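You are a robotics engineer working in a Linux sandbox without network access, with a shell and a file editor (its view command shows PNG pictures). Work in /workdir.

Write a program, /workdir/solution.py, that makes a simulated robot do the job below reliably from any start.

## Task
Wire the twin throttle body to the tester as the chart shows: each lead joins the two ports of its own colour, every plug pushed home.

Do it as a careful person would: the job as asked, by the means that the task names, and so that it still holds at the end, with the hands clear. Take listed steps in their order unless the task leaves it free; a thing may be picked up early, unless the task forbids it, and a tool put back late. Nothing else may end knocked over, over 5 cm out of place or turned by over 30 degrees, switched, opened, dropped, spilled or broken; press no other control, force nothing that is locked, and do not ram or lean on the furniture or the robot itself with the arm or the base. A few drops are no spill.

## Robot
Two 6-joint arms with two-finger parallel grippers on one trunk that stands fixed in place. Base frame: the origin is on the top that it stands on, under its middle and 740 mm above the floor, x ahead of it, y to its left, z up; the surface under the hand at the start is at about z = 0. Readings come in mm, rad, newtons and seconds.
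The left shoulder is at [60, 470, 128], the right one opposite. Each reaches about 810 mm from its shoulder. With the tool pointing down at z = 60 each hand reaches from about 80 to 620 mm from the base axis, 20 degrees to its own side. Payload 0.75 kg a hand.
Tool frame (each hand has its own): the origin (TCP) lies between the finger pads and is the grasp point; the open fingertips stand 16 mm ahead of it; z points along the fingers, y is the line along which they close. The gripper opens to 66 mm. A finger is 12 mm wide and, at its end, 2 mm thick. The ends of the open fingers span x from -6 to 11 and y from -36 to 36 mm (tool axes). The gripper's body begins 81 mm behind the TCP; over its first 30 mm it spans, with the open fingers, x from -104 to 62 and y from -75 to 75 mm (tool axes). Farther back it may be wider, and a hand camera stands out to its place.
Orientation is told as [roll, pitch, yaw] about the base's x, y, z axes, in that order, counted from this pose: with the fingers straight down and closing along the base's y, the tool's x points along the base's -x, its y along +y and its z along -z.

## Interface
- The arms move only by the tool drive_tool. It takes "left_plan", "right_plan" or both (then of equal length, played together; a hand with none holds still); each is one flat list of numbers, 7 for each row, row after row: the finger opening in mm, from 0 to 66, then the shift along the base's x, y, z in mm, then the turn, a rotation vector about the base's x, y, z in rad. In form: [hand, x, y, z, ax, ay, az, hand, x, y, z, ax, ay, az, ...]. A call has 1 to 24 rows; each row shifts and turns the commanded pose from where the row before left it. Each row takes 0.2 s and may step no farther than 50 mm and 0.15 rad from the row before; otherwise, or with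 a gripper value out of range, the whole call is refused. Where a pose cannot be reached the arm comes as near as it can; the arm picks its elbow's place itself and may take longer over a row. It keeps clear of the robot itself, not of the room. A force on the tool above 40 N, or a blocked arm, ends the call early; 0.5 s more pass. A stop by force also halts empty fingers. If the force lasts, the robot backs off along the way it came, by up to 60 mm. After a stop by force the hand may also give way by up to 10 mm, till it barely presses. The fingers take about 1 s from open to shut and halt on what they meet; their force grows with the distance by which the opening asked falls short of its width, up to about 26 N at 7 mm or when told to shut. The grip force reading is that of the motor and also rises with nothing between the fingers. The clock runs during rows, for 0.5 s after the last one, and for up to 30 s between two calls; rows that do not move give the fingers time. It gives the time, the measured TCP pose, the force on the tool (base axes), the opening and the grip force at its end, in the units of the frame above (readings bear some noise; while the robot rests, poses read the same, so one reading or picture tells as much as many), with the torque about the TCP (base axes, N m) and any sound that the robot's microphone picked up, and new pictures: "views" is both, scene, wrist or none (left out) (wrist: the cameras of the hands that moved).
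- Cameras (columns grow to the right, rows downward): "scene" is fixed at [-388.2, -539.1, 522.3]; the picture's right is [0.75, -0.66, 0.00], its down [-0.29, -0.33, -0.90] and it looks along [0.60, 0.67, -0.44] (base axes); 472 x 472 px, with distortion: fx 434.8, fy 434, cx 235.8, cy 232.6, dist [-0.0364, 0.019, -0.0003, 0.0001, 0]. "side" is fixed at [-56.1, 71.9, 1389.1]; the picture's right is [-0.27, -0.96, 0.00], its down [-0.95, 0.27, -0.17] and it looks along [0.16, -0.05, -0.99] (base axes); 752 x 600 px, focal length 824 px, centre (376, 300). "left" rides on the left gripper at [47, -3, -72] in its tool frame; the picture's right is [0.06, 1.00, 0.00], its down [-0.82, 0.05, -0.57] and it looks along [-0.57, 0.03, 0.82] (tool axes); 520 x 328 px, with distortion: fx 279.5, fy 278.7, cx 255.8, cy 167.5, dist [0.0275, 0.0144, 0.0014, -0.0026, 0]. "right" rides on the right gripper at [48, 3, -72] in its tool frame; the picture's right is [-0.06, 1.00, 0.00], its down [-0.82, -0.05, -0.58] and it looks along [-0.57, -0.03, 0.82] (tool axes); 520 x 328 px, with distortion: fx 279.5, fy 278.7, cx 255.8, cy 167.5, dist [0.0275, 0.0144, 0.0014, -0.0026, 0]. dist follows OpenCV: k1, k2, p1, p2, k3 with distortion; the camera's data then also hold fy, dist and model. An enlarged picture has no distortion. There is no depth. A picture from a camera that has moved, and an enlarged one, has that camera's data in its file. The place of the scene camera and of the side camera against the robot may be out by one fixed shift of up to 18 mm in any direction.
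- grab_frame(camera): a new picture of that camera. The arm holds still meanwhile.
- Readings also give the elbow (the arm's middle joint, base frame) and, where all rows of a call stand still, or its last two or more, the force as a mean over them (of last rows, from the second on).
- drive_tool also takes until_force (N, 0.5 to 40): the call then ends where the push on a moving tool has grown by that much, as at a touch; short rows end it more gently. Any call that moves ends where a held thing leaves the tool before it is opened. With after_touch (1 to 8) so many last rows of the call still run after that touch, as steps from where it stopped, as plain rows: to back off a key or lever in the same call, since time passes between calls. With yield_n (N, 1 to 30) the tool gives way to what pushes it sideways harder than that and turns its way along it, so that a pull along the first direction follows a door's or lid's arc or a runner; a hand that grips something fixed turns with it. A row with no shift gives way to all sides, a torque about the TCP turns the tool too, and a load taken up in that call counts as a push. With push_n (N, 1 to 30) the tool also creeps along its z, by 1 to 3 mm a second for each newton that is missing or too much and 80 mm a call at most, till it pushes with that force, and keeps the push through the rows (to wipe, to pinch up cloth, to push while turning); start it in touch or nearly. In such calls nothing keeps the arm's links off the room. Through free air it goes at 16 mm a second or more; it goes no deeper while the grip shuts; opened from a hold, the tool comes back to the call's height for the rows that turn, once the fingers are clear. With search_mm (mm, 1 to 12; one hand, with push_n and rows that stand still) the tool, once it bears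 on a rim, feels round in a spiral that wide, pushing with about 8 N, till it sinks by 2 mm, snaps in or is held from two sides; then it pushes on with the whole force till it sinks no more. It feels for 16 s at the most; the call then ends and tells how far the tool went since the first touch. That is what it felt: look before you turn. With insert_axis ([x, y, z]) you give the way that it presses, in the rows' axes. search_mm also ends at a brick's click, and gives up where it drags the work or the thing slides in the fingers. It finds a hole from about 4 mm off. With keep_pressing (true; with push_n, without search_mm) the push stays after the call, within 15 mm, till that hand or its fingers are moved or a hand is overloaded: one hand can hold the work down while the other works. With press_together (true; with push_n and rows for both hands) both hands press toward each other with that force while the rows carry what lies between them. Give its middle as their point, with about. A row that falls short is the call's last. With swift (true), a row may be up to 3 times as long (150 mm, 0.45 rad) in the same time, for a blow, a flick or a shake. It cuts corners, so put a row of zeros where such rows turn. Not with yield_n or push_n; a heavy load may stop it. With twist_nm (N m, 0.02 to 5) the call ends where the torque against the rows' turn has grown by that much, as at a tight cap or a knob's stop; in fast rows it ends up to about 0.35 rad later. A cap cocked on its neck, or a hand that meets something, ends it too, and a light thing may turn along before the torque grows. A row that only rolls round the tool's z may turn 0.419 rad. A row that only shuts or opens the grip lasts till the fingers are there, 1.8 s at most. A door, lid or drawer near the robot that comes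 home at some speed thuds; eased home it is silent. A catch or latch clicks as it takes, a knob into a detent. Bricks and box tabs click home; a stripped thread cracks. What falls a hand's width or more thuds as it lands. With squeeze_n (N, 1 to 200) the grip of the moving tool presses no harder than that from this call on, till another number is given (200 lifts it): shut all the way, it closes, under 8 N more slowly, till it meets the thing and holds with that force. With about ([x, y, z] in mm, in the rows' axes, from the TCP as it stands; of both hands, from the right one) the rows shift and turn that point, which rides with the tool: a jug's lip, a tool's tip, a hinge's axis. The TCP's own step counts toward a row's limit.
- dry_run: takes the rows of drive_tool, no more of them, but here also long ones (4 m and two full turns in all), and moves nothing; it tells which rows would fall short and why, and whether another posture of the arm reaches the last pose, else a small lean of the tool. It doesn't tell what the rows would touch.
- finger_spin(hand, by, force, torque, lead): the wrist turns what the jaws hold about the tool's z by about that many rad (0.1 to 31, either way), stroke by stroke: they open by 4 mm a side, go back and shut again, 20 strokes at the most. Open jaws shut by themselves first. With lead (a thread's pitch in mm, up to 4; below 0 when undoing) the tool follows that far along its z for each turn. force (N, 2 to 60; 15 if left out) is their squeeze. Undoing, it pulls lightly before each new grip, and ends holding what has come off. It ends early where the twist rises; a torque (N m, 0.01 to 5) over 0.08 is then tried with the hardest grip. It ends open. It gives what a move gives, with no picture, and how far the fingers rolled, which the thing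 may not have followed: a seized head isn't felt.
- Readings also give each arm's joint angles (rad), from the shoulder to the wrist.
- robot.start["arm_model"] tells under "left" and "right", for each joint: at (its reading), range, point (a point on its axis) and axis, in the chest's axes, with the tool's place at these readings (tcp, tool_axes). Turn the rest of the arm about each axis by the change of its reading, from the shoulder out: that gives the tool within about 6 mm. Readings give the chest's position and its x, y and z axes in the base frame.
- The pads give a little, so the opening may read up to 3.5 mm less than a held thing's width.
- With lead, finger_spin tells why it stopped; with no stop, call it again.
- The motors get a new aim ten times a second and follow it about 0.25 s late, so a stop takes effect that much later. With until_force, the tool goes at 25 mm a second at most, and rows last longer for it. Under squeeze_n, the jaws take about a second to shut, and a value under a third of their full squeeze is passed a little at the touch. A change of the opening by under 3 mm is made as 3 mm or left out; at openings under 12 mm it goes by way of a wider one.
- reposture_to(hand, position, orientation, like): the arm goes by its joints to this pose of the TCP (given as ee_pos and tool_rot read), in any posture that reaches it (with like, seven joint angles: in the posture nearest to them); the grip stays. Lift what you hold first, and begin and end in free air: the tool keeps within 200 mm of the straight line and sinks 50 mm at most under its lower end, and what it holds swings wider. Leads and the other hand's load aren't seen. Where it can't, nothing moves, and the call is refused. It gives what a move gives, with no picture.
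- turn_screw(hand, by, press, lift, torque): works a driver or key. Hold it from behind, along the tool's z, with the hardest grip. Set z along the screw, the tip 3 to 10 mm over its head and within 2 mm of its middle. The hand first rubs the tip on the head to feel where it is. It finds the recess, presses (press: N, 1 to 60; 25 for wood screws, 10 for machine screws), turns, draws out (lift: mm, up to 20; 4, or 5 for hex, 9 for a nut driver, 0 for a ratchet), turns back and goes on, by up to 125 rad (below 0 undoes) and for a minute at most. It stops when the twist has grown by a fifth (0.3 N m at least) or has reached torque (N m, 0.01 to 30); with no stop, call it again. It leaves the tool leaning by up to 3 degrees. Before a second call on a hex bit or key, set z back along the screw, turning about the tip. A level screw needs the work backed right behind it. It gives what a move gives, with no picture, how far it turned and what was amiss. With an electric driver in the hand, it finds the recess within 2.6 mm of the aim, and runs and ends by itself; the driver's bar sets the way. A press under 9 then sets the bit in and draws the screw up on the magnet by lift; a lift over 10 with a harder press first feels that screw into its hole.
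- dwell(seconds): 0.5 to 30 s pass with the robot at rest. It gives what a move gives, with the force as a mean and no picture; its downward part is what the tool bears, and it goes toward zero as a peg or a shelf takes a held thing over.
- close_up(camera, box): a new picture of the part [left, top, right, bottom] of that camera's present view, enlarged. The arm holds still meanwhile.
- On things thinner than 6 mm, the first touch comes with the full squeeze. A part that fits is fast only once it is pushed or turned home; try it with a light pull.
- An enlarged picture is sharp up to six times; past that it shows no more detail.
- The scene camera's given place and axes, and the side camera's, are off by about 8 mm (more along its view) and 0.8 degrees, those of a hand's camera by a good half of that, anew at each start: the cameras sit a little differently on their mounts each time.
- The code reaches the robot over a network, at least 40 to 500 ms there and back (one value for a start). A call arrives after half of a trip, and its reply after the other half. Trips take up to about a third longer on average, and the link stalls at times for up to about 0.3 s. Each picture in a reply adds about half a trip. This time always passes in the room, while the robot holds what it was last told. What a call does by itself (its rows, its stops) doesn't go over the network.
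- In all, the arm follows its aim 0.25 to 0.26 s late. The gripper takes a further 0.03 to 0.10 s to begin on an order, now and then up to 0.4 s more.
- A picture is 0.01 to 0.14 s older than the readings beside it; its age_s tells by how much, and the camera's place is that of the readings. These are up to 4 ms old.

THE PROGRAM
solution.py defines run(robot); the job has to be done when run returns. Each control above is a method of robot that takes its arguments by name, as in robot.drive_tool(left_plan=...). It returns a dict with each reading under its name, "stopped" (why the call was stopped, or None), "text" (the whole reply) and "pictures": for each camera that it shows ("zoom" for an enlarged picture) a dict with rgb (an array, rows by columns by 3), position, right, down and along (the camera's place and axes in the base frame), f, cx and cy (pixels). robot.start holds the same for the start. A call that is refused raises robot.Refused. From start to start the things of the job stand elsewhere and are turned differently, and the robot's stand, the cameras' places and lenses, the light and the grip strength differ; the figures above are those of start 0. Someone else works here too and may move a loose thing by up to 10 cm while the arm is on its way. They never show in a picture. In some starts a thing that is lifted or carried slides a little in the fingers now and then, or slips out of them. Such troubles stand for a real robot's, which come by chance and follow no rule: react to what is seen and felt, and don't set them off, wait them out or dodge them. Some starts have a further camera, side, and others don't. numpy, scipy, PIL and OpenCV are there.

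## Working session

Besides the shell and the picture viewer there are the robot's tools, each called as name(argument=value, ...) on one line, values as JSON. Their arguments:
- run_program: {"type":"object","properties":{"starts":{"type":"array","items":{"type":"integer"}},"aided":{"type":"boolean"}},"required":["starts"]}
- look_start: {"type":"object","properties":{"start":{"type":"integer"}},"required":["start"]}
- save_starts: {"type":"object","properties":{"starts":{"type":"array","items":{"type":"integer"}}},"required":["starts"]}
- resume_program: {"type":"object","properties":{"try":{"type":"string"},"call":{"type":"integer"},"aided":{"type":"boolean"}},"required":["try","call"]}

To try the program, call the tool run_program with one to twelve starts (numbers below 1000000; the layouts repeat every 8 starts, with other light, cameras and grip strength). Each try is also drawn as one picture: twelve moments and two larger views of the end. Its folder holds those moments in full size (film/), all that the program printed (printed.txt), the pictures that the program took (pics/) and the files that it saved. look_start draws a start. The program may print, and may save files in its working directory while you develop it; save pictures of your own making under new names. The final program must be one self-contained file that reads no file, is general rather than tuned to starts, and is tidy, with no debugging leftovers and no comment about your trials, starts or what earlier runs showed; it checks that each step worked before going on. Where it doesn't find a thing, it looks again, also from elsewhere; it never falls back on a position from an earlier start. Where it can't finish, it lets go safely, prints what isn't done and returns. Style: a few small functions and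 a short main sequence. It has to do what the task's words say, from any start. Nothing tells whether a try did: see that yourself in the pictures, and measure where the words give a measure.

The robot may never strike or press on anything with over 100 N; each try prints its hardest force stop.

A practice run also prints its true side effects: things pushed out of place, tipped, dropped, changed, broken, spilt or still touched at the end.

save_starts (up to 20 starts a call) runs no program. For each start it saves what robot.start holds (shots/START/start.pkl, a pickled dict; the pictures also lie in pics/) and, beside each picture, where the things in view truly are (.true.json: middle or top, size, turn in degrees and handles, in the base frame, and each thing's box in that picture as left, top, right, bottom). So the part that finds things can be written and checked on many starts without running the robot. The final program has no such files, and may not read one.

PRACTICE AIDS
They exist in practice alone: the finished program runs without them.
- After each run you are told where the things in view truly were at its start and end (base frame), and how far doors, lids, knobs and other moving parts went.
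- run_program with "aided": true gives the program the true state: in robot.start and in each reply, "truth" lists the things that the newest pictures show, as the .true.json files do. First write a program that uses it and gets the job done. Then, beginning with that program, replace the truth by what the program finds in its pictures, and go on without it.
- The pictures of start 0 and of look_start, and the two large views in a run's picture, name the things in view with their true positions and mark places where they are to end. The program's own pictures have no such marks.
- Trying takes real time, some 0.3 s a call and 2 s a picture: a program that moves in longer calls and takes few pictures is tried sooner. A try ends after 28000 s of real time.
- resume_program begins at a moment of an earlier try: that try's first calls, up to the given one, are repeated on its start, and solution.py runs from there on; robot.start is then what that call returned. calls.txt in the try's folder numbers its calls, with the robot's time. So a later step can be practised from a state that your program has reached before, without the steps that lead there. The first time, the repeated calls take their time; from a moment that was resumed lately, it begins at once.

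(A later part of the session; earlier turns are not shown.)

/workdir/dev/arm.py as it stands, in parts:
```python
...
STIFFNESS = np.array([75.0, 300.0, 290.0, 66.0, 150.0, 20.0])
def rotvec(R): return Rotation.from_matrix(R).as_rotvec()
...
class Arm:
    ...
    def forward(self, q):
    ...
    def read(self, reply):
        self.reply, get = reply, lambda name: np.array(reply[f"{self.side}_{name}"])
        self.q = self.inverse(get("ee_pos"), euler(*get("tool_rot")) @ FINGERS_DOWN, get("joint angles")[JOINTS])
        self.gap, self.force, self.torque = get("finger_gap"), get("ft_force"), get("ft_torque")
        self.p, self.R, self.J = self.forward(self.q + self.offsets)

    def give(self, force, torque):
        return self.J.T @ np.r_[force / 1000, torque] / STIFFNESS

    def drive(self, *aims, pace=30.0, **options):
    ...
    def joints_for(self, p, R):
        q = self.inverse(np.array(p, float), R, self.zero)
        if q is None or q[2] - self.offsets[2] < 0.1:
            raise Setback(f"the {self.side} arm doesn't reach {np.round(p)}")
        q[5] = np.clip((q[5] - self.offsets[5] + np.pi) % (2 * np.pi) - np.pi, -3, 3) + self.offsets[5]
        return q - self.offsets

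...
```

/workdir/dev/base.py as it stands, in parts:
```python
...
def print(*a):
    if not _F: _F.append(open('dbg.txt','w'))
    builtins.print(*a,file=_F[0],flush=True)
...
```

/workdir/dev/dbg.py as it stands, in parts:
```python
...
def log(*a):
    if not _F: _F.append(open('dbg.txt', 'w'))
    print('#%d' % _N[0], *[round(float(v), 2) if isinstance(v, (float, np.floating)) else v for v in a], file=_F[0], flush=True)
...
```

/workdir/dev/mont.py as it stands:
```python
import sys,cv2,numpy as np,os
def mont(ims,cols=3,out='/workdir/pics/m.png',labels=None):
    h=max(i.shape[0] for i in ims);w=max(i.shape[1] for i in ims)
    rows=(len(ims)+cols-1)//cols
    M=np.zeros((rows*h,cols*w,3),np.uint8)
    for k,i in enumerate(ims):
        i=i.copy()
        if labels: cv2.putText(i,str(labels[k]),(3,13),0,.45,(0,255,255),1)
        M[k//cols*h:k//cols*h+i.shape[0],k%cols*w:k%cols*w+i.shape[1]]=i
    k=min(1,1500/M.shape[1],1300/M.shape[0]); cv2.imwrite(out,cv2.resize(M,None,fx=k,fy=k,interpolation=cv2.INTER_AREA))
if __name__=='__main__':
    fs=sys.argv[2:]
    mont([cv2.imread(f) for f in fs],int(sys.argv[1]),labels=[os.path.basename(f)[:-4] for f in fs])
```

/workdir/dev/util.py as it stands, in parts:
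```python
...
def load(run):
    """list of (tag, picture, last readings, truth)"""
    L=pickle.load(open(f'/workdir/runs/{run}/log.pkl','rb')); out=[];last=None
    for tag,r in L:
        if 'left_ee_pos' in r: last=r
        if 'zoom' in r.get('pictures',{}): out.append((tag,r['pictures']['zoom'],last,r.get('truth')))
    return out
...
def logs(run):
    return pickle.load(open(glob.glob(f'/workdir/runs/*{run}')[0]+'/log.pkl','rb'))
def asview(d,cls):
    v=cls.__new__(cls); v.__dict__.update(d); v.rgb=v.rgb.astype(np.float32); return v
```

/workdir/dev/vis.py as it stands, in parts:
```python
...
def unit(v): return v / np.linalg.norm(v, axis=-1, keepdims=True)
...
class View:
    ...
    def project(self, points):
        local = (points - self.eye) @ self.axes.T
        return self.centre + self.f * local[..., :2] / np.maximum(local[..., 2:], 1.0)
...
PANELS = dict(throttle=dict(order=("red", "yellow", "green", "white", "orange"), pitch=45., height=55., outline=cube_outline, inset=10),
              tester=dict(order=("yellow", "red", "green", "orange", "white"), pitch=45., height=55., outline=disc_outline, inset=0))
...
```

View /workdir/runs/008_start6/film.png

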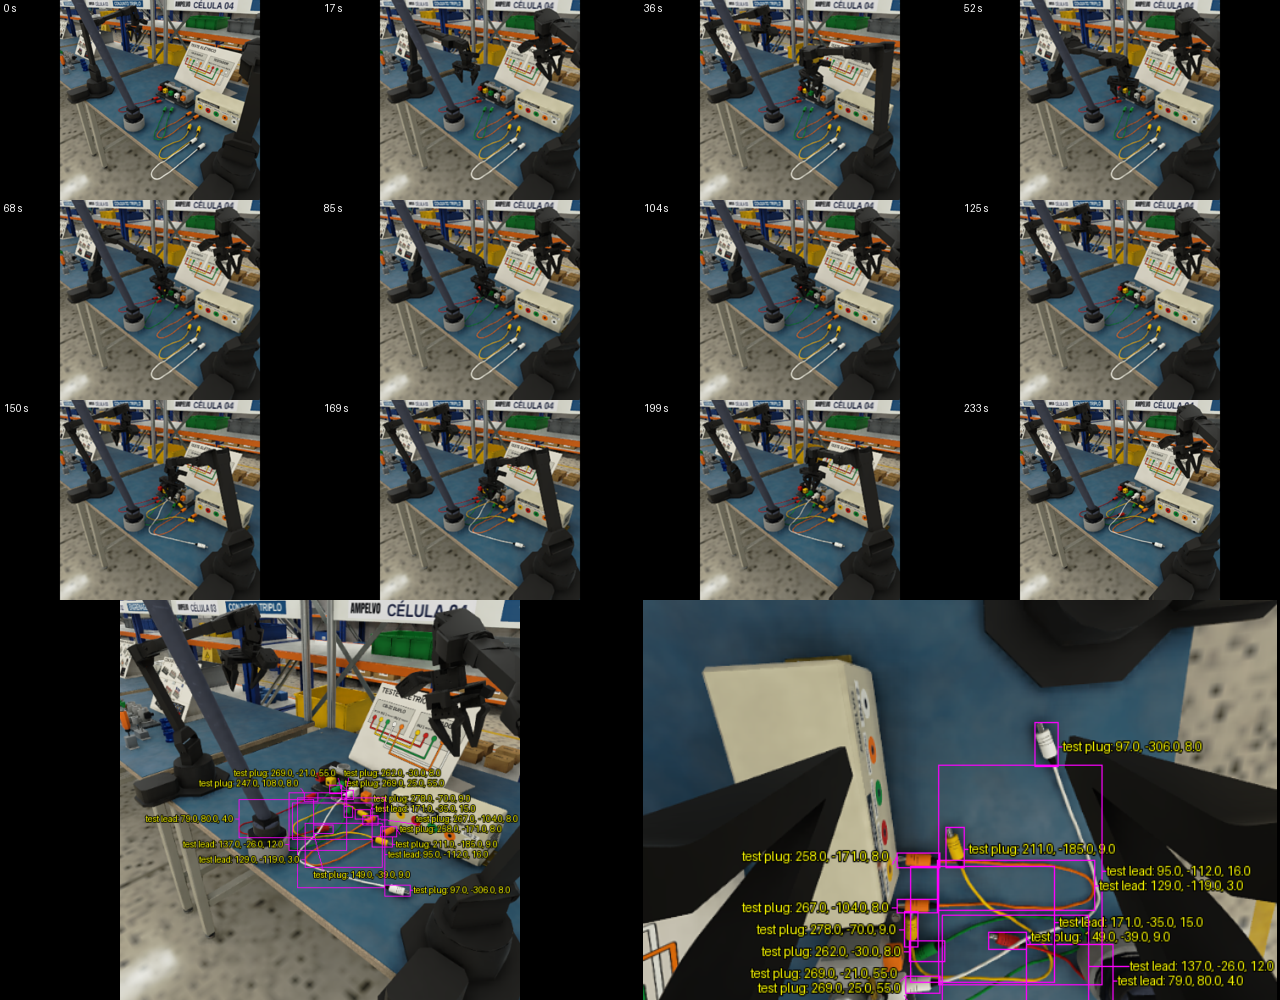

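```bash
cd /workdir/dev; cat > show.py <<'E'
import sys
from util import *
from vis import *
def top(v,k=1.0,z=5):
    xs,ys=np.arange(380,-120,-1/k),np.arange(420,-440,-1/k)
    P=np.stack(np.broadcast_arrays(xs[:,None],ys,z),-1)
    return cv2.remap(v.rgb,v.project(P).astype(np.float32),None,cv2.INTER_CUBIC).clip(0,255)[...,::-1].astype(np.uint8),ys
def scans(run,k=.55):
    S=[(n,asview(d['view'],View)) for n,tag,d in logs(run) if tag=='scan']; ims=[];lab=[]
    for (n,a),(_,b) in zip(S[::2],S[1::2]):
        A,ys=top(a,k);B,_=top(b,k); A[:,ys<0]=B[:,ys<0]; ims.append(A);lab.append(n)
    return ims,lab
if __name__=='__main__':
    run=sys.argv[1]
    if sys.argv[2]=='top':
        ims,lab=scans(run); mont(ims,3,labels=lab)
    else:
        tags=sys.argv[2].split(','); a,b=(int(v) for v in sys.argv[3:5]) if len(sys.argv)>3 else (0,1e9)
        S=[(n,tag,d) for n,tag,d in logs(run) if 'view' in d and (tag in tags or tags==['all']) and a<=n<=b]
        k=float(sys.argv[5]) if len(sys.argv)>5 else 1
        ims=[]
        for n,tag,d in S:
            v=asview(d['view'],View); im=np.ascontiguousarray(v.rgb[...,::-1].astype(np.uint8))
            if 'p' in d:
                o=PANELS[d['name']]['outline'] if 'name' in d else plug_outline
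                for q in v.project(d['p']+o((v.eye-d['p'])@d['F'])[:,:3]@d['F'].T): cv2.circle(im,tuple(int(x) for x in np.clip(q,-1e4,1e4)*16),14,(255,0,255),-1,cv2.LINE_AA,4)
            ims.append(cv2.resize(im,None,fx=k,fy=k,interpolation=cv2.INTER_AREA))
        mont(ims,min(len(ims),int(2.9/k)),labels=[f'{n} {t}' for n,t,d in S])
E
python3 show.py 008_start6 scan; grep -n "" ../runs/008_start1/calls.txt | tail -3 | cut -c1-400; python3 - <<'E'
from util import *
L=logs('008_start1')
for n,t,d in L[-4:]:
    if t=='drive_tool': print(n,{k:v for k,v in d['reply'].items() if k.startswith('right')}, np.reshape(list(d['args'].values())[0],(-1,7)))
E
```

```text
94:94 128.2 s close_up
95:95 128.6 s close_up
96:96 131.6 s drive_tool
96 {'right_ee_pos': [264.6, -272.8, 127.8], 'right_tool_rot': [0.058, -0.195, 0.757], 'right_ft_force': [-3.2, -1.9, -1.3], 'right_ft_torque': [0.03, -0.1, -0.1], 'right_finger_gap': 66.0, 'right_finger_force': 0.0, 'right_joint angles': [0.721, -0.307, 0.0, 2.25, 0.077, 1.009, -0.077], 'right_elbow': [34.1, -491.9, 432.1], "right joints allow a turn about the tool's z of": [3.142, -2.967]} [[ 66.     9.72   9.9  -27.65   0.07  -0.02  -0.12]
 [ 66.     9.72   9.9  -27.65   0.07  -0.02  -0.12]
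 [ 66.     9.72   9.9  -27.65   0.07  -0.02  -0.12]
 [ 66.     9.72   9.9  -27.65   0.07  -0.02  -0.12]
 [ 66.     9.72   9.9  -27.65   0.07  -0.02  -0.12]
 [ 66.     9.72   9.9  -27.65   0.07  -0.02  -0.12]
 [ 66.     9.72   9.9  -27.65   0.07  -0.02  -0.12]]
```

View /workdir/pics/m.png

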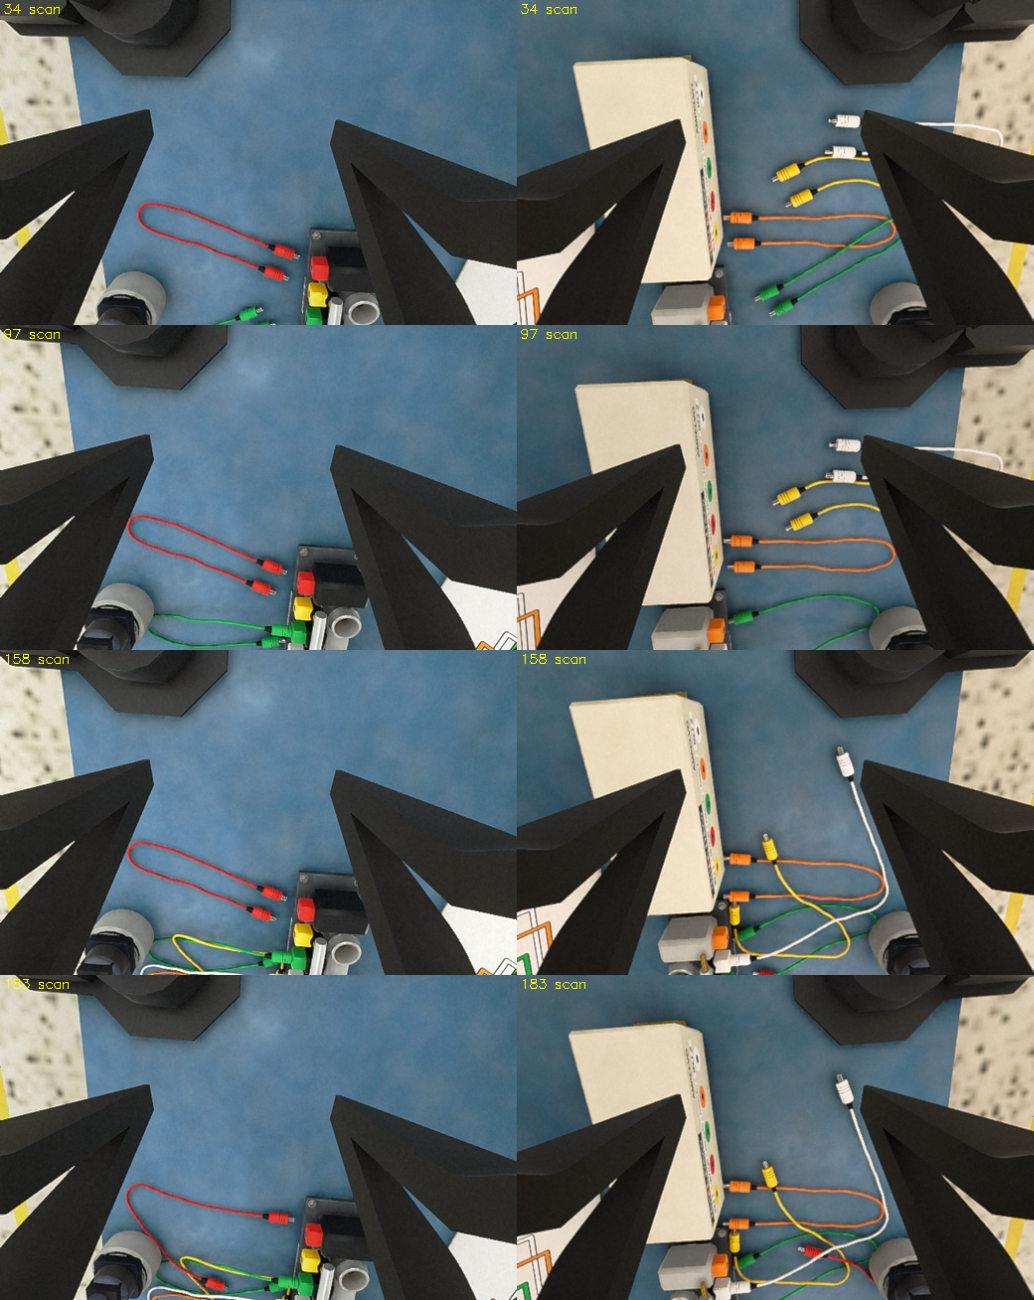

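```bash
cd /workdir/dev; python3 show.py 008_start6 gaze,pick,held,port 99 119 0.7; grep -E "push|pulse|slow|snap|boot" ../runs/008_start1/dbg.txt | cut -c1-100
```

```text
#64 push 5 [-9.77 -0.23  0.73] [-0.09  0.17] F [-6.9  3.6  0.4] lead [-28.58  -2.27   3.36 -10.34  -
#65 push 10 [-7.52 -0.48  1.08] [-0.02  0.07] F [-10.1   3.1   0.6] lead [-55.96  -3.04   3.7  -26.8
#66 push 0 [-7.13 -0.11  0.97] [0.15 0.06] F [-2.6  6.1  0.9] lead [ 0.17  0.11  3.03  0.9  -3.17 -2
#73 boot [-7.48  0.08  0.87] [57.3   0.28 -0.11] 0.61 [([263.0, 25.0, 55.0], -90.0, 89)]
#73 boot [-6.64 -0.06  1.9 ] [0.17 0.2 ] F [ 3.1 -6.3  0.7] lead [ 1.63 -5.84  3.54  3.57 -1.59 -0.8
#74 pulse 12 [-6.61 -0.07  1.53] [0.16 0.2 ] F [-3.1 -5.3  0. ] lead [-31.01   2.8   -2.58 -10.65  -
#75 pulse 16 [-5.79  0.29  0.66] [0.07 0.23] F [-2.4 -4.9  0.4] lead [-29.18   2.67  -5.58 -10.2    
#76 pulse 20 [-4.85  1.56  0.69] [0.2  0.12] F [-3.5 -6.8 -0.2] lead [-27.67   4.53  -8.05 -11.63   
#77 pulse 24 [-3.25  2.26  0.69] [0.17 0.13] F [ 0.8  1.  -0.2] lead [0. 0. 0. 0. 0. 0.] mm 0.0 gap 
#78 pulse 28 [-2.1   2.19  1.38] [0.11 0.37] F [ 0.5  0.7 -0.2] lead [0. 0. 0. 0. 0. 0.] mm 0.0 gap 
#79 TEXT ['heard: snap', 'stopped in row 6 (left hand): the arm was blocked; the commanded pose is n
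#79 pulse 32 [-1.05  2.02  1.24] [-0.16  0.45] F [0.9 1.  0.4] lead [0. 0. 0. 0. 0. 0.] mm 0.0 gap 6
#80 pulse 36 [-0.85  1.56  1.93] [-0.07  0.44] F [ 2.6 -1.6  0.5] lead [0. 0. 0. 0. 0. 0.] mm 0.0 ga
#81 pulsed [-2.14  0.1   1.12] [57.24 -2.72 -0.08] 0.54 [([269.0, 26.0, 55.0], -93.0, 90)]
#82 slow 12 [-1.16  1.01  1.78] [-0.2   0.28] F [-13.3   5.5  -0.5] lead [-72.85   6.66 -11.95 -27.8
#83 slow 14 [-1.06  1.01  1.76] [-0.11  0.16] F [-14.9   3.2   1.3] lead [-83.01   6.62 -12.29 -36.0
#84 slow 16 [-1.06  0.99  1.75] [-0.    0.15] F [-16.6   2.6   1.3] lead [-95.2    5.85 -11.98 -41.5
#85 slow 18 [-1.14  0.8   1.68] [0.03 0.15] F [-18.1  -0.3   2.3] lead [-107.14    6.08  -13.56  -47
#86 slow 20 [-1.24  0.67  1.56] [0.15 0.14] F [-21.9   3.9   0.6] lead [-119.28    4.79  -12.69  -52
#87 slow 22 [-1.25  0.42  1.53] [0.13 0.03] F [-23.9   3.5   0. ] lead [-130.39    3.61  -11.2   -60
```

View /workdir/pics/m.png

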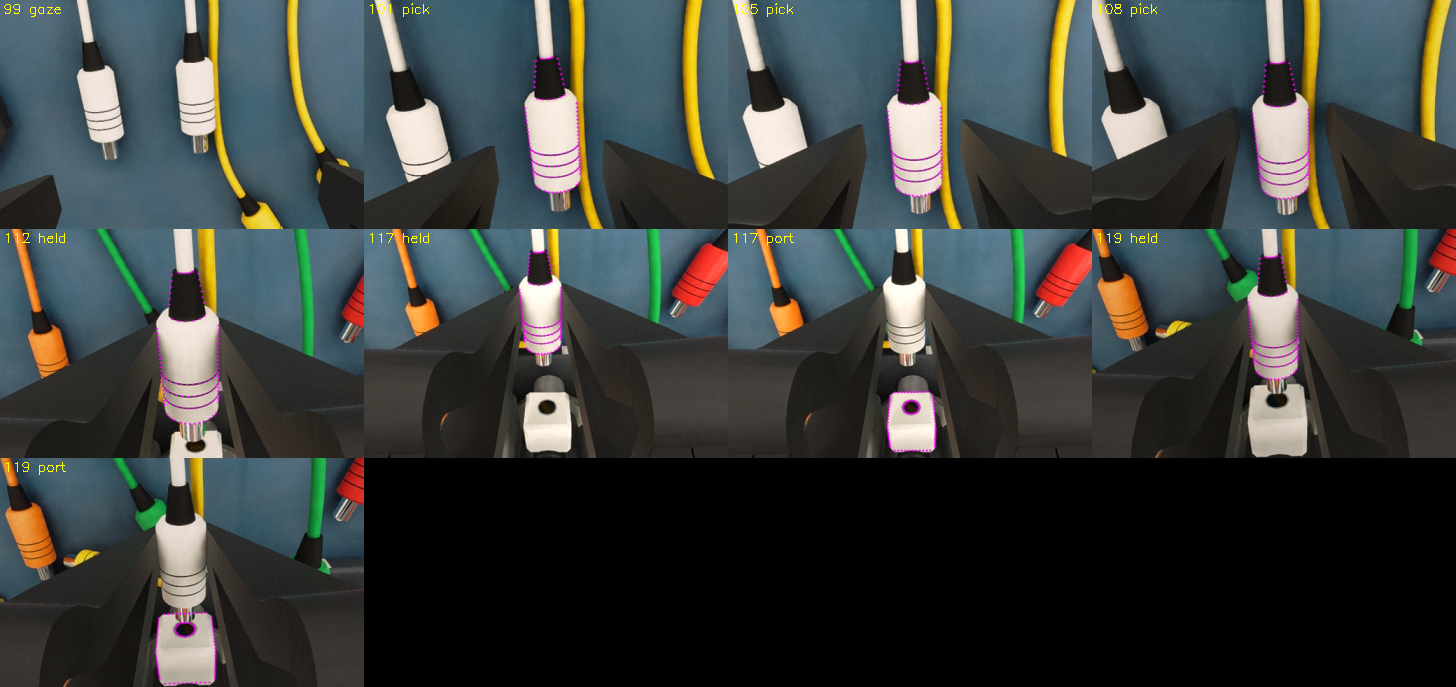

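```bash
cd /workdir/dev; python3 - <<'E'
import pickle
s=pickle.load(open('../shots/6/start.pkl','rb'))
open('model6.py','w').write("MODEL=%r\n"%s['arm_model'])
E
cat > exp3.py <<'E'

def run(robot):
    robot.start.setdefault('arm_model', MODEL)
    robot.start['pictures'] = robot.grab_frame(camera='left')['pictures']
    arm = Arm(robot, 'left'); arm.opening = 0
    def aim(f, fy=0): 
        F = np.array([f, fy, 0.]); return arm.q + arm.give(F, np.cross(arm.R @ [0, 0, .01] + [.03, 0, 0], F))
    def st(tag):
        (p0, R0, _), (p1, R1, _) = arm.forward(arm.q), arm.forward(arm.q + arm.lead)
        log(tag, arm.p, 'F', arm.force, arm.torque, 'lead', arm.lead * 1000, 'mm', np.linalg.norm(p1 - p0), 'rot', 1000 * np.linalg.norm(rotvec(R1 @ R0.T)), 'tau', -arm.give(arm.force, arm.torque) * STIFFNESS, arm.reply['time'])
    def go(tag, *aims, **k):
        try: arm.drive(*aims, **k); st(tag); return True
        except (Setback, robot.Refused) as e: log(e); st(tag + ' STOP'); return False
    for f in (20, 22, 23, 24, 25, 26):
        if not go('A %d' % f, *[aim(f)] * 6, pace=15): break
    for f in (22, 24, 26, 28, 30):
        a = aim(f); a[5] -= .03
        if not go('twist %d' % f, *[a] * 6, pace=15): break
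    for f in (22, 24, 26, 28, 30):
        if not go('side %d' % f, *[aim(f, -8)] * 6, pace=15): break
    go('zero', aim(0))
    go('until', *[aim(30)] * 5, pace=15, until_force=36); go('zero', aim(0))
    go('swift', *[aim(30)] * 5, pace=15, swift=True); go('zero', aim(0))
    go('yield', *[aim(30)] * 5, pace=15, yield_n=30); go('zero', aim(0))
    go('pre', *[aim(18)] * 3)
    t = unit(np.cross([0, 0, 1], arm.p - [60, 470, 0]))
    go('push_n', *[aim(30)] * 8, push_n=28, insert_axis=t.tolist(), keep_pressing=True)
    log(robot.dwell(seconds=1)['left_ft_force'])
E
cat vis.py arm.py job.py model6.py exp3.py dbg.py > ../solution.py
```

```text
(no output)
```

resume_program(try="008_start6", call=81)

```text
start 6: the program ran to its end; ended at 132 s after 17 calls; force stops 0; side effects: twin green a is still touched; twin green is still touched; picture: runs/009_start6/film.png
truly, at the start (base frame, mm): test lead middle [113.0, 132.0, 3.0]; test plug middle [248.0, 108.0, 8.0], turned -109.0 degrees; test plug middle [234.0, 67.0, 8.0], turned -109.0 degrees; test lead middle [43.0, -242.0, 3.0]; test plug middle [164.0, -210.0, 8.0], turned -66.0 degrees; test plug middle [182.0, -250.0, 8.0], turned -66.0 degrees; test lead middle [91.0, -103.0, 4.0]; test plug middle [196.0, -19.0, 8.0], turned -61.0 degrees; test plug middle [219.0, -49.0, 8.0], turned -65.0 degrees; test lead middle [-33.0, -284.0, 1.0]; test plug middle [104.0, -276.0, 8.0], turned -96.0 degrees; test plug middle [99.0, -320.0, 8.0], turned -96.0 degrees; test lead middle [119.0, -152.0, 3.0]; test plug middle [253.0, -139.0, 8.0], turned -93.0 degrees; test plug middle [255.0, -183.0, 8.0], turned -95.0 degrees
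truly, at the end (base frame, mm): test lead middle [113.0, 132.0, 3.0]; test plug middle [248.0, 108.0, 8.0], turned -109.0 degrees; test plug middle [234.0, 67.0, 8.0], turned -109.0 degrees; test lead middle [43.0, -242.0, 3.0]; test plug middle [164.0, -210.0, 8.0], turned -66.0 degrees; test plug middle [182.0, -250.0, 8.0], turned -66.0 degrees; test lead middle [135.0, -30.0, 14.0]; test plug middle [269.0, 25.0, 55.0], turned -91.0 degrees; test plug middle [261.0, -47.0, 8.0], turned -76.0 degrees; test lead middle [-33.0, -284.0, 1.0]; test plug middle [104.0, -276.0, 8.0], turned -96.0 degrees; test plug middle [99.0, -320.0, 8.0], turned -96.0 degrees; test lead middle [119.0, -152.0, 3.0]; test plug middle [253.0, -139.0, 8.0], turned -93.0 degrees; test plug middle [255.0, -183.0, 8.0], turned -95.0 degrees; wiring chart middle [612.0, 1.0, 133.0], turned -101.0 degrees
```

```bash
cd /workdir/runs; grep -v "^#[0-9]* stopped" 009_start6/dbg.txt | cut -c1-300
```

```text
#1 TEXT ['taken']
#2 A 20 [239.7  23.5  66.9] F [-19.9  -4.4   0. ] [0.18 0.12 0.03] lead [-118.28    0.57  -11.59  -55.44   -4.36    6.89] mm 66.82 rot 116.87 tau [-9.64 -0.33 -0.8  -3.65 -0.25 -0.  ] 104.3
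#3 TEXT ['stopped in row 4 (left hand): the arm was blocked; the commanded pose is now the measured one']
#3 A 22 STOP [239.8  22.3  67.1] F [ 0.6 -4.   3.6] [0.11 0.06 0.  ] lead [0. 0. 0. 0. 0. 0.] mm 0.0 rot 0.0 tau [-0.45  1.85  2.17  0.02  0.74  0.02] 105.7
#4 TEXT ['stopped in row 10 (left hand): the arm was blocked; the commanded pose is now the measured one']
#4 twist 22 STOP [240.   22.3  67. ] F [ 0.9 -2.5  0.9] [0.1  0.1  0.02] lead [0. 0. 0. 0. 0. 0.] mm 0.0 rot 0.0 tau [-0.03  0.47  0.95  0.01  0.42 -0.  ] 108.3
#5 side 22 [240.6  21.7  67.9] F [-21.8   7.8  -3.4] [-0.07  0.11  0.02] lead [-107.57   -1.71  -15.45  -56.6   -14.87   -0.07] mm 62.45 rot 103.9 tau [-8.34 -2.46 -5.31 -3.61 -2.52 -0.04] 111.0
#6 side 24 [240.5  21.   68.1] F [-22.2  -0.3  -0.4] [0.29 0.11 0.07] lead [-121.58   -2.54  -17.54  -60.41  -14.14   -0.96] mm 70.07 rot 116.14 tau [-9.95 -0.9  -2.43 -3.84 -1.27 -0.02] 112.9
#7 TEXT ['stopped in row 4 (left hand): the arm was blocked; the commanded pose is now the measured one']
#7 side 26 STOP [240.8  20.2  68.1] F [ 0.9 -2.1 -0.2] [0.03 0.1  0.01] lead [0. 0. 0. 0. 0. 0.] mm 0.0 rot 0.0 tau [ 0.04 -0.02  0.57 -0.03  0.39 -0.01] 114.5
#8 zero [240.7  20.1  68. ] F [ 1.9 -4.5  1.9] [0.1  0.04 0.05] lead [-0.27 -0.33  0.18  0.04  0.09 -0.31] mm 0.17 rot 0.0 tau [ 0.09  1.1   1.95  0.16  0.88 -0.03] 115.4
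#9 TEXT ['stopped in row 6 (left hand): the arm was blocked; the commanded pose is now the measured one']
#9 until STOP [240.6  20.8  67.6] F [ 0.6 -2.  -0.5] [0.05 0.1  0.02] lead [0. 0. 0. 0. 0. 0.] mm 0.0 rot 0.0 tau [-0.07 -0.19  0.41 -0.08  0.33 -0.01] 119.5
#10 zero [240.6  20.7  67.6] F [ 0.8 -4.3  1.8] [ 0.13  0.05 -0.01] lead [ 0.22  0.86 -1.49 -0.54  2.59  0.36] mm 0.1 rot 2.0 tau [-0.43  0.99  1.73  0.01  0.77  0.03] 120.5
#11 TEXT ['stopped in row 8 (left hand): the arm was blocked; the commanded pose is now the measured one']
#11 swift STOP [240.6  20.9  67.5] F [ 0.5 -2.6  0. ] [ 0.08  0.11 -0.02] lead [0. 0. 0. 0. 0. 0.] mm 0.0 rot 0.0 tau [-0.26  0.05  0.7  -0.09  0.43  0.03] 122.7
#12 zero [240.6  20.8  67.4] F [ 0.7 -4.   1.3] [0.16 0.05 0.01] lead [-0.07 -0.42  0.34  0.02  0.07 -0.09] mm 0.14 rot 0.0 tau [-0.4   0.7   1.46 -0.01  0.67  0.02] 123.6
#13 TEXT ['stopped in row 8 (left hand): the arm was blocked; the commanded pose is now the measured one']
#13 yield STOP [240.5  20.9  67.3] F [ 0.2 -3.4 -1.2] [ 0.    0.08 -0.01] lead [0. 0. 0. 0. 0. 0.] mm 0.0 rot 0.0 tau [-0.53 -0.4   0.63 -0.21  0.63  0.01] 125.8
#14 zero [240.5  20.8  67.3] F [ 0.9 -4.2  1.8] [ 0.08  0.03 -0.02] lead [-0.07 -0.3   0.49 -0.01 -0.2  -0.03] mm 0.1 rot 0.0 tau [-0.37  1.04  1.77  0.04  0.81  0.03] 126.8
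#15 pre [240.4  21.4  67. ] F [-18.4  -1.2   0.8] [ 0.02  0.06 -0.04] lead [-107.73    0.21   -9.62  -48.09   -3.5    -0.29] mm 60.51 rot 100.32 tau [-8.51  0.07 -1.19 -3.16 -0.59  0.04] 128.5
#16 TEXT ['stopped in row 3 (left hand): the arm was blocked; the commanded pose is now the measured one']
#16 push_n STOP [240.6  20.9  67. ] F [ 1.5 -2.6 -0.3] [ 0.08  0.13 -0.04] lead [0. 0. 0. 0. 0. 0.] mm 0.0 rot 0.0 tau [ 0.16 -0.08  0.7   0.06  0.46  0.05] 129.8
#17 [1.5, -4.3, 2.5]
#17 real time 64.04
```

```bash
cd /workdir/dev; python3 - <<'E'
s=open('exp3.py').read()
s=s[:s.index("    for f in (20, 22, 23")]+'''    for f, pace in ((30, 45), (36, 45), (42, 45), (48, 45), (56, 45)):
        go('pre', *[aim(18)] * 3)
        go('shove %d' % f, aim(f), pace=pace)
        go('zero', aim(0))
'''
open('exp3.py','w').write(s)
E
cat vis.py arm.py job.py model6.py exp3.py dbg.py > ../solution.py
```

```text
(no output)
```

resume_program(try="008_start6", call=81)

```text
start 6: the program ran to its end; ended at 121 s after 16 calls; force stops 0; side effects: twin green a is still touched; twin green is still touched; picture: runs/010_start6/film.png
truly, at the start (base frame, mm): test lead middle [113.0, 132.0, 3.0]; test plug middle [248.0, 108.0, 8.0], turned -109.0 degrees; test plug middle [234.0, 67.0, 8.0], turned -109.0 degrees; test lead middle [43.0, -242.0, 3.0]; test plug middle [164.0, -210.0, 8.0], turned -66.0 degrees; test plug middle [182.0, -250.0, 8.0], turned -66.0 degrees; test lead middle [91.0, -103.0, 4.0]; test plug middle [196.0, -19.0, 8.0], turned -61.0 degrees; test plug middle [219.0, -49.0, 8.0], turned -65.0 degrees; test lead middle [-33.0, -284.0, 1.0]; test plug middle [104.0, -276.0, 8.0], turned -96.0 degrees; test plug middle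 [99.0, -320.0, 8.0], turned -96.0 degrees; test lead middle [119.0, -152.0, 3.0]; test plug middle [253.0, -139.0, 8.0], turned -93.0 degrees; test plug middle [255.0, -183.0, 8.0], turned -95.0 degrees
truly, at the end (base frame, mm): test lead middle [113.0, 132.0, 3.0]; test plug middle [248.0, 108.0, 8.0], turned -109.0 degrees; test plug middle [234.0, 67.0, 8.0], turned -109.0 degrees; test lead middle [43.0, -242.0, 3.0]; test plug middle [164.0, -210.0, 8.0], turned -66.0 degrees; test plug middle [182.0, -250.0, 8.0], turned -66.0 degrees; test lead middle [135.0, -30.0, 14.0]; test plug middle [269.0, 26.0, 55.0], turned -92.0 degrees; test plug middle [261.0, -47.0, 8.0], turned -76.0 degrees; test lead middle [-33.0, -284.0, 1.0]; test plug middle [104.0, -276.0, 8.0], turned -96.0 degrees; test plug middle [99.0, -320.0, 8.0], turned -96.0 degrees; test lead middle [119.0, -152.0, 3.0]; test plug middle [253.0, -139.0, 8.0], turned -93.0 degrees; test plug middle [255.0, -183.0, 8.0], turned -95.0 degrees; wiring chart middle [612.0, 1.0, 133.0], turned -101.0 degrees
```

```bash
cd /workdir/runs; grep -v "^#[0-9]* stopped" 010_start6/dbg.txt | cut -c1-220
```

```text
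#1 TEXT ['taken']
#2 pre [239.6  23.3  67.2] F [-18.3  -2.9   0. ] [0.14 0.16 0.01] lead [-107.7     0.28   -9.41  -47.35   -5.53   -0.26] mm 60.25 rot 100.37 tau [-8.68 -0.36 -1.06 -3.36 -0.43  0.01] 103.3
#3 TEXT ['stopped in row 1 (left hand): the arm was blocked; the commanded pose is now the measured one']
#3 shove 30 STOP [239.8  22.2  67.3] F [ 0.8 -4.   3.3] [0.08 0.08 0.04] lead [0. 0. 0. 0. 0. 0.] mm 0.0 rot 0.0 tau [-0.32  1.73  2.12  0.01  0.76 -0.03] 104.5
#4 zero [239.8  22.2  67.2] F [ 2.2 -5.4  1.7] [0.07 0.05 0.  ] lead [ 0.23  1.07 -2.19 -0.33  3.11  0.19] mm 0.1 rot 2.0 tau [0.01 1.09 2.2  0.18 1.1  0.01] 105.5
#5 pre [240.1  23.1  66.8] F [-17.4  -1.2  -0.2] [ 0.07  0.15 -0.04] lead [-106.56   -0.58   -8.57  -48.37   -5.62    0.37] mm 59.9 rot 99.9 tau [-8.03 -0.47 -1.46 -3.12 -0.65  0.05] 107.2
#6 TEXT ['stopped in row 2 (left hand): the arm was blocked; the commanded pose is now the measured one']
#6 shove 36 STOP [240.1  22.3  67. ] F [ 1.1 -3.3  1.9] [ 0.12  0.12 -0.03] lead [0. 0. 0. 0. 0. 0.] mm 0.0 rot 0.0 tau [-0.13  0.98  1.48  0.05  0.58  0.05] 108.4
#7 zero [240.1  22.2  66.9] F [ 1.6 -5.1  1.6] [0.12 0.04 0.03] lead [-0.07 -0.42  0.34  0.01  0.07 -0.08] mm 0.14 rot 0.0 tau [-0.17  0.97  1.99  0.1   0.96 -0.01] 109.3
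#8 pre [239.9  22.7  66.6] F [-18.4  -3.5   0.6] [0.16 0.06 0.01] lead [-107.62    0.01   -9.26  -48.63   -3.71   -0.55] mm 60.49 rot 100.19 tau [-8.85 -0.02 -0.7  -3.27 -0.3   0.02] 111.1
#9 TEXT ['stopped in row 2 (left hand): the arm was blocked; the commanded pose is now the measured one']
#9 shove 42 STOP [240.1  21.9  66.8] F [ 1.4 -3.2  1.3] [ 0.11  0.09 -0.05] lead [0. 0. 0. 0. 0. 0.] mm 0.0 rot 0.0 tau [0.   0.71 1.32 0.12 0.59 0.07] 112.3
#10 zero [240.1  21.9  66.7] F [ 1.6 -4.3  1.4] [ 0.12  0.02 -0.06] lead [-0.   -0.12 -0.15  0.03  0.27 -0.06] mm 0.1 rot 0.0 tau [-0.12  0.83  1.7   0.18  0.82  0.08] 113.2
#11 pre [240.1  22.4  66.6] F [-18.1  -3.2   1.3] [0.18 0.08 0.03] lead [-107.29    0.07   -8.63  -48.62   -4.23    0.01] mm 60.31 rot 100.15 tau [-8.65  0.28 -0.57 -3.2  -0.35  0.  ] 115.0
#12 TEXT ['stopped in row 3 (left hand): the arm was blocked; the commanded pose is now the measured one']
#12 shove 48 STOP [240.1  21.8  66.8] F [ 1.1 -2.7  0.7] [0.07 0.11 0.03] lead [0. 0. 0. 0. 0. 0.] mm 0.0 rot 0.0 tau [ 0.04  0.41  1.    0.01  0.49 -0.02] 116.2
#13 zero [240.1  21.8  66.7] F [ 1.1 -4.1  1.2] [0.1  0.06 0.  ] lead [-0.   -0.13 -0.15  0.03  0.27 -0.06] mm 0.1 rot 0.0 tau [-0.25  0.72  1.54  0.03  0.76  0.02] 117.1
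#14 pre [240.1  22.3  66.2] F [-17.4  -6.    0.8] [ 0.2   0.08 -0.04] lead [-107.32   -0.43   -9.22  -48.47   -3.09   -0.24] mm 60.34 rot 100.13 tau [-8.91  0.2   0.15 -3.17  0.22  0.07] 118.9
#15 TEXT ['stopped in row 3 (left hand): the arm was blocked; the commanded pose is now the measured one']
#15 shove 56 STOP [240.   21.5  66.6] F [ 1.  -2.9  0. ] [ 0.11 -0.07 -0.11] lead [0. 0. 0. 0. 0. 0.] mm 0.0 rot 0.0 tau [-0.18  0.1   0.86  0.19  0.54  0.13] 120.2
#16 zero [240.1  21.5  66.6] F [ 1.4 -2.9  0.4] [ 0.1  -0.07 -0.08] lead [ 0.16 -0.21  0.35  0.07 -0.29 -0.83] mm 0.1 rot 1.0 tau [0.03 0.31 1.02 0.26 0.56 0.1 ] 121.1
#16 real time 43.22
```

```bash
cd /workdir/dev; python3 - <<'E'
s=open('exp3.py').read()
s=s.replace("def aim(f, fy=0): \n        F = np.array([f, fy, 0.]); return arm.q + arm.give(F, np.cross(arm.R @ [0, 0, .01] + [.03, 0, 0], F))",
"P0, R0 = arm.p, arm.R\n    def aim(f, fy=0): \n        F = np.array([f, fy, 0.]); return arm.joints_for([arm.p[0], P0[1], P0[2]], R0) + arm.give(F, np.cross(arm.R @ [0, 0, .01] + [.026, 0, 0], F))")
s=s[:s.index("    for f, pace in ((30, 45)")]
open('exp3.py','w').write(s+'''    for f in (10, 13, 16, 18, 20, 21, 21): go('static %d' % f, *[aim(f)] * 4)
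    for f in (24, 26, 28, 30, 32, 34, 38):
        go('pre', *[aim(18)] * 2)
        go('shove %d' % f, aim(f), pace=100, swift=True)
''')
open('exp4.py','w').write(s+'''    for f, fy in ((10, 0), (16, 0), (20, 0), (21, -2), (22, -4), (23, -6), (24, -8), (25, -10), (26, -12), (27, -14), (28, -16), (29, -18)): go('static %d' % f, *[aim(f, fy)] * 4)
''')
E
cat vis.py arm.py job.py model6.py exp3.py dbg.py > ../solution.py
```

```text
(no output)
```

resume_program(try="008_start6", call=67)

```text
start 6: the program ran to its end; ended at 112 s after 22 calls; force stops 0; side effects: twin green a is still touched; twin green is still touched; picture: runs/011_start6/film.png
truly, at the start (base frame, mm): test lead middle [113.0, 132.0, 3.0]; test plug middle [248.0, 108.0, 8.0], turned -109.0 degrees; test plug middle [234.0, 67.0, 8.0], turned -109.0 degrees; test lead middle [43.0, -242.0, 3.0]; test plug middle [164.0, -210.0, 8.0], turned -66.0 degrees; test plug middle [182.0, -250.0, 8.0], turned -66.0 degrees; test lead middle [91.0, -103.0, 4.0]; test plug middle [196.0, -19.0, 8.0], turned -61.0 degrees; test plug middle [219.0, -49.0, 8.0], turned -65.0 degrees; test lead middle [-33.0, -284.0, 1.0]; test plug middle [104.0, -276.0, 8.0], turned -96.0 degrees; test plug middle [99.0, -320.0, 8.0], turned -96.0 degrees; test lead middle [119.0, -152.0, 3.0]; test plug middle [253.0, -139.0, 8.0], turned -93.0 degrees; test plug middle [255.0, -183.0, 8.0], turned -95.0 degrees
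truly, at the end (base frame, mm): test lead middle [113.0, 132.0, 3.0]; test plug middle [248.0, 108.0, 8.0], turned -109.0 degrees; test plug middle [234.0, 67.0, 8.0], turned -109.0 degrees; test lead middle [43.0, -242.0, 3.0]; test plug middle [164.0, -210.0, 8.0], turned -66.0 degrees; test plug middle [182.0, -250.0, 8.0], turned -66.0 degrees; test lead middle [135.0, -30.0, 15.0]; test plug middle [269.0, 25.0, 55.0], turned -90.0 degrees; test plug middle [261.0, -47.0, 8.0], turned -76.0 degrees; test lead middle [-33.0, -284.0, 1.0]; test plug middle [104.0, -276.0, 8.0], turned -96.0 degrees; test plug middle [99.0, -320.0, 8.0], turned -96.0 degrees; test lead middle [119.0, -152.0, 3.0]; test plug middle [253.0, -139.0, 8.0], turned -93.0 degrees; test plug middle [255.0, -183.0, 8.0], turned -95.0 degrees; wiring chart middle [612.0, 1.0, 133.0], turned -101.0 degrees
```

```bash
cd /workdir/runs; grep -v "^#[0-9]* stopped" 011_start6/dbg.txt | cut -c1-130; cd ../dev; cat vis.py arm.py job.py model6.py exp4.py dbg.py > ../solution.py
```

```text
#1 TEXT ['taken']
#2 static 10 [255.2  20.4  67.5] F [-11.3   3.9  -1.3] [ 0.    0.11 -0.08] lead [-59.43  -0.71  -4.04 -27.02  -4.51   4.4 ] mm 33.
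#3 static 13 [255.6  20.6  67.7] F [-15.1   6.8  -2.6] [-0.07  0.08 -0.08] lead [-76.28  -1.8   -2.67 -37.06  -9.42   6.45] mm 43.
#4 static 16 [256.4  20.8  67.6] F [-17.2   4.2  -0.5] [ 0.    0.01 -0.1 ] lead [-92.85  -2.04  -4.01 -46.53 -10.2    9.25] mm 53.
#5 static 18 [256.9  20.8  67.6] F [-19.8   2.6  -1.1] [ 0.1   0.19 -0.1 ] lead [-105.18   -0.78   -7.22  -52.22   -8.29    7.85] 
#6 TEXT ['heard: snap']
#6 static 20 [261.2  21.   67.7] F [-20.4   2.5  -2.1] [ 0.05  0.14 -0.09] lead [-109.33   -1.03   -7.86  -58.17   -2.25    7.03] 
#7 static 21 [261.3  21.   67.7] F [-24.2   6.1  -1.4] [-0.07 -0.05 -0.07] lead [-123.76    0.67  -11.16  -59.72   -7.95    1.07] 
#8 static 21 [261.3  20.9  67.6] F [-24.2   6.5  -1.5] [-0.07 -0.02 -0.05] lead [-124.02    0.36  -10.98  -59.86   -7.89    0.76] 
#9 pre [261.4  20.9  67.7] F [-21.7   6.6  -1.8] [-0.04 -0.11 -0.06] lead [-105.22   -0.89   -6.65  -53.92  -10.7     8.61] mm 61.
#10 TEXT ['stopped in row 1 (left hand): the arm was blocked; the commanded pose is now the measured one']
#10 shove 24 STOP [261.3  20.   67.6] F [ 2.5 -3.6  0.3] [0.09 0.11 0.05] lead [0. 0. 0. 0. 0. 0.] mm 0.0 rot 0.0 tau [ 0.45  0.28
#11 pre [261.3  20.6  67.6] F [-16.8  -6.7   2.9] [0.2  0.08 0.07] lead [-105.55   -0.19   -8.25  -54.55   -7.26    6.62] mm 61.73
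#12 TEXT ['stopped in row 1 (left hand): the arm was blocked; the commanded pose is now the measured one']
#12 shove 26 STOP [261.6  20.   67.5] F [ 1.7 -5.2  1.2] [0.04 0.1  0.02] lead [0. 0. 0. 0. 0. 0.] mm 0.0 rot 0.0 tau [-0.26  0.85
#13 pre [261.7  20.7  67.3] F [-18.4  -0.6  -1.2] [-0.06 -0.08 -0.03] lead [-106.16   -0.27   -9.46  -51.89   -5.92    2.87] mm 61
#14 TEXT ['stopped in row 1 (left hand): the arm was blocked; the commanded pose is now the measured one']
#14 shove 28 STOP [261.6  20.1  67.3] F [ 1.7 -4.1  2. ] [0.07 0.05 0.04] lead [0. 0. 0. 0. 0. 0.] mm 0.0 rot 0.0 tau [-0.02  1.17
#15 pre [261.5  20.8  67.4] F [-19.1   0.   -0.6] [-0.03 -0.09  0.  ] lead [-107.17    0.87  -11.27  -49.82   -4.63    2.89] mm 61
#16 TEXT ['stopped in row 1 (left hand): the arm was blocked; the commanded pose is now the measured one']
#16 shove 30 STOP [261.5  20.1  67.4] F [ 1.3 -4.1  1.6] [0.06 0.1  0.04] lead [0. 0. 0. 0. 0. 0.] mm 0.0 rot 0.0 tau [-0.2   0.96
#17 pre [261.7  20.9  67.3] F [-18.4   0.6  -2.1] [-0.07 -0.08 -0.1 ] lead [-106.5     0.72  -11.35  -49.85   -4.25    3.53] mm 61
#18 TEXT ['stopped in row 1 (left hand): the arm was blocked; the commanded pose is now the measured one']
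#18 shove 32 STOP [263.   20.1  67.5] F [ 1.3 -1.4 -1.8] [-0.07 -0.01 -0.06] lead [0. 0. 0. 0. 0. 0.] mm 0.0 rot 0.0 tau [ 0.24 -0
#19 pre [263.2  21.   67.7] F [-16.7  -3.   -2.1] [ 0.02 -0.01 -0.19] lead [-106.77    2.04  -12.32  -48.77   -3.72    0.97] mm 61
#20 TEXT ['stopped in row 1 (left hand): the arm was blocked; the commanded pose is now the measured one']
#20 shove 34 STOP [263.4  20.   68. ] F [ 2.5 -5.1  1.5] [0.05 0.06 0.  ] lead [0. 0. 0. 0. 0. 0.] mm 0.0 rot 0.0 tau [0.09 1.01 2
#21 pre [263.8  20.9  67.6] F [-17.7  -2.1  -0.7] [ 0.02 -0.07 -0.15] lead [-107.97    2.19  -13.44  -44.47   -1.69   -0.06] mm 61
#22 TEXT ['stopped in row 1 (left hand): the arm was blocked; the commanded pose is now the measured one']
#22 shove 38 STOP [265.7  20.2  68.3] F [ 1.6 -2.  -3.1] [-0.04  0.07 -0.02] lead [0. 0. 0. 0. 0. 0.] mm 0.0 rot 0.0 tau [ 0.29 -1
#22 real time 69.51
```

resume_program(try="008_start6", call=67)

```text
start 6: the program ran to its end; ended at 100 s after 13 calls; force stops 0; side effects: twin green a is still touched; twin green is still touched; picture: runs/012_start6/film.png
truly, at the start (base frame, mm): test lead middle [113.0, 132.0, 3.0]; test plug middle [248.0, 108.0, 8.0], turned -109.0 degrees; test plug middle [234.0, 67.0, 8.0], turned -109.0 degrees; test lead middle [43.0, -242.0, 3.0]; test plug middle [164.0, -210.0, 8.0], turned -66.0 degrees; test plug middle [182.0, -250.0, 8.0], turned -66.0 degrees; test lead middle [91.0, -103.0, 4.0]; test plug middle [196.0, -19.0, 8.0], turned -61.0 degrees; test plug middle [219.0, -49.0, 8.0], turned -65.0 degrees; test lead middle [-33.0, -284.0, 1.0]; test plug middle [104.0, -276.0, 8.0], turned -96.0 degrees; test plug middle [99.0, -320.0, 8.0], turned -96.0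 degrees; test lead middle [119.0, -152.0, 3.0]; test plug middle [253.0, -139.0, 8.0], turned -93.0 degrees; test plug middle [255.0, -183.0, 8.0], turned -95.0 degrees
truly, at the end (base frame, mm): test lead middle [113.0, 132.0, 3.0]; test plug middle [248.0, 108.0, 8.0], turned -109.0 degrees; test plug middle [234.0, 67.0, 8.0], turned -109.0 degrees; test lead middle [43.0, -242.0, 3.0]; test plug middle [164.0, -210.0, 8.0], turned -66.0 degrees; test plug middle [182.0, -250.0, 8.0], turned -66.0 degrees; test lead middle [134.0, -31.0, 15.0]; test plug middle [269.0, 25.0, 55.0], turned -90.0 degrees; test plug middle [261.0, -47.0, 8.0], turned -76.0 degrees; test lead middle [-33.0, -284.0, 1.0]; test plug middle [104.0, -276.0, 8.0], turned -96.0 degrees; test plug middle [99.0, -320.0, 8.0], turned -96.0 degrees; test lead middle [119.0, -152.0, 3.0]; test plug middle [253.0, -139.0, 8.0], turned -93.0 degrees; test plug middle [255.0, -183.0, 8.0], turned -95.0 degrees; wiring chart middle [612.0, 1.0, 133.0], turned -101.0 degrees
```

```bash
cd /workdir/runs; grep -v "^#[0-9]* stopped" 012_start6/dbg.txt | cut -c1-130
```

```text
#1 TEXT ['taken']
#2 static 10 [255.2  20.4  67.5] F [-11.6   4.6  -1.5] [-0.06  0.11 -0.04] lead [-58.47   0.01  -5.06 -29.56  -2.89   4.35] mm 33.
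#3 static 16 [256.3  20.8  67.7] F [-16.5   2.7  -1. ] [ 0.06  0.05 -0.01] lead [-92.23   0.2   -7.66 -46.22  -4.72   8.67] mm 53.
#4 static 20 [257.3  20.8  67.6] F [-21.    3.1  -0.8] [ 0.11  0.11 -0.05] lead [-116.4    -0.35   -9.14  -56.76   -6.44    6.27] 
#5 TEXT ['heard: snap']
#5 static 21 [261.2  20.9  67.6] F [-21.6   5.9  -2.7] [-0.13  0.14 -0.05] lead [-110.59   -1.39  -11.01  -58.21   -4.76    2.62] 
#6 static 22 [261.3  20.8  67.5] F [-24.5  10.   -1.8] [-0.08 -0.04 -0.05] lead [-118.02   -2.43  -12.58  -59.08  -16.75   -5.61] 
#7 static 23 [261.5  20.7  67.5] F [-24.3   8.1  -1.4] [0.07 0.   0.1 ] lead [-117.79   -3.98  -13.16  -60.78  -21.62   -2.01] mm 
#8 static 24 [261.6  20.7  67.5] F [-26.   13.5  -3.5] [-0.08 -0.03  0.1 ] lead [-117.67   -3.58  -17.1   -62.53  -22.83   -2.53] 
#9 static 25 [261.8  20.7  67.4] F [-27.1  14.   -3.7] [-0.06  0.05  0.13] lead [-117.44   -5.14  -18.05  -63.66  -27.63   -1.06] 
#10 static 26 [262.2  20.6  67.4] F [-25.7  13.3  -2.1] [0.13 0.28 0.21] lead [-116.83   -5.6   -20.57  -65.32  -29.65   -3.06] mm
#11 static 27 [263.2  20.5  67.4] F [-24.4  10.3  -1.2] [0.3  0.49 0.3 ] lead [-115.63   -7.32  -20.96  -66.51  -33.75   -6.47] mm
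#12 static 28 [264.1  20.4  67.6] F [-26.   16.5  -2.3] [0.2  0.41 0.32] lead [-115.39   -7.31  -23.54  -68.21  -36.48   -3.93] mm
#13 static 29 [267.5  20.5  67.8] F [-25.9  14.4  -2.1] [0.23 0.56 0.3 ] lead [-110.96   -8.52  -24.49  -67.16  -37.04   -3.16] mm
#13 real time 40.73
```

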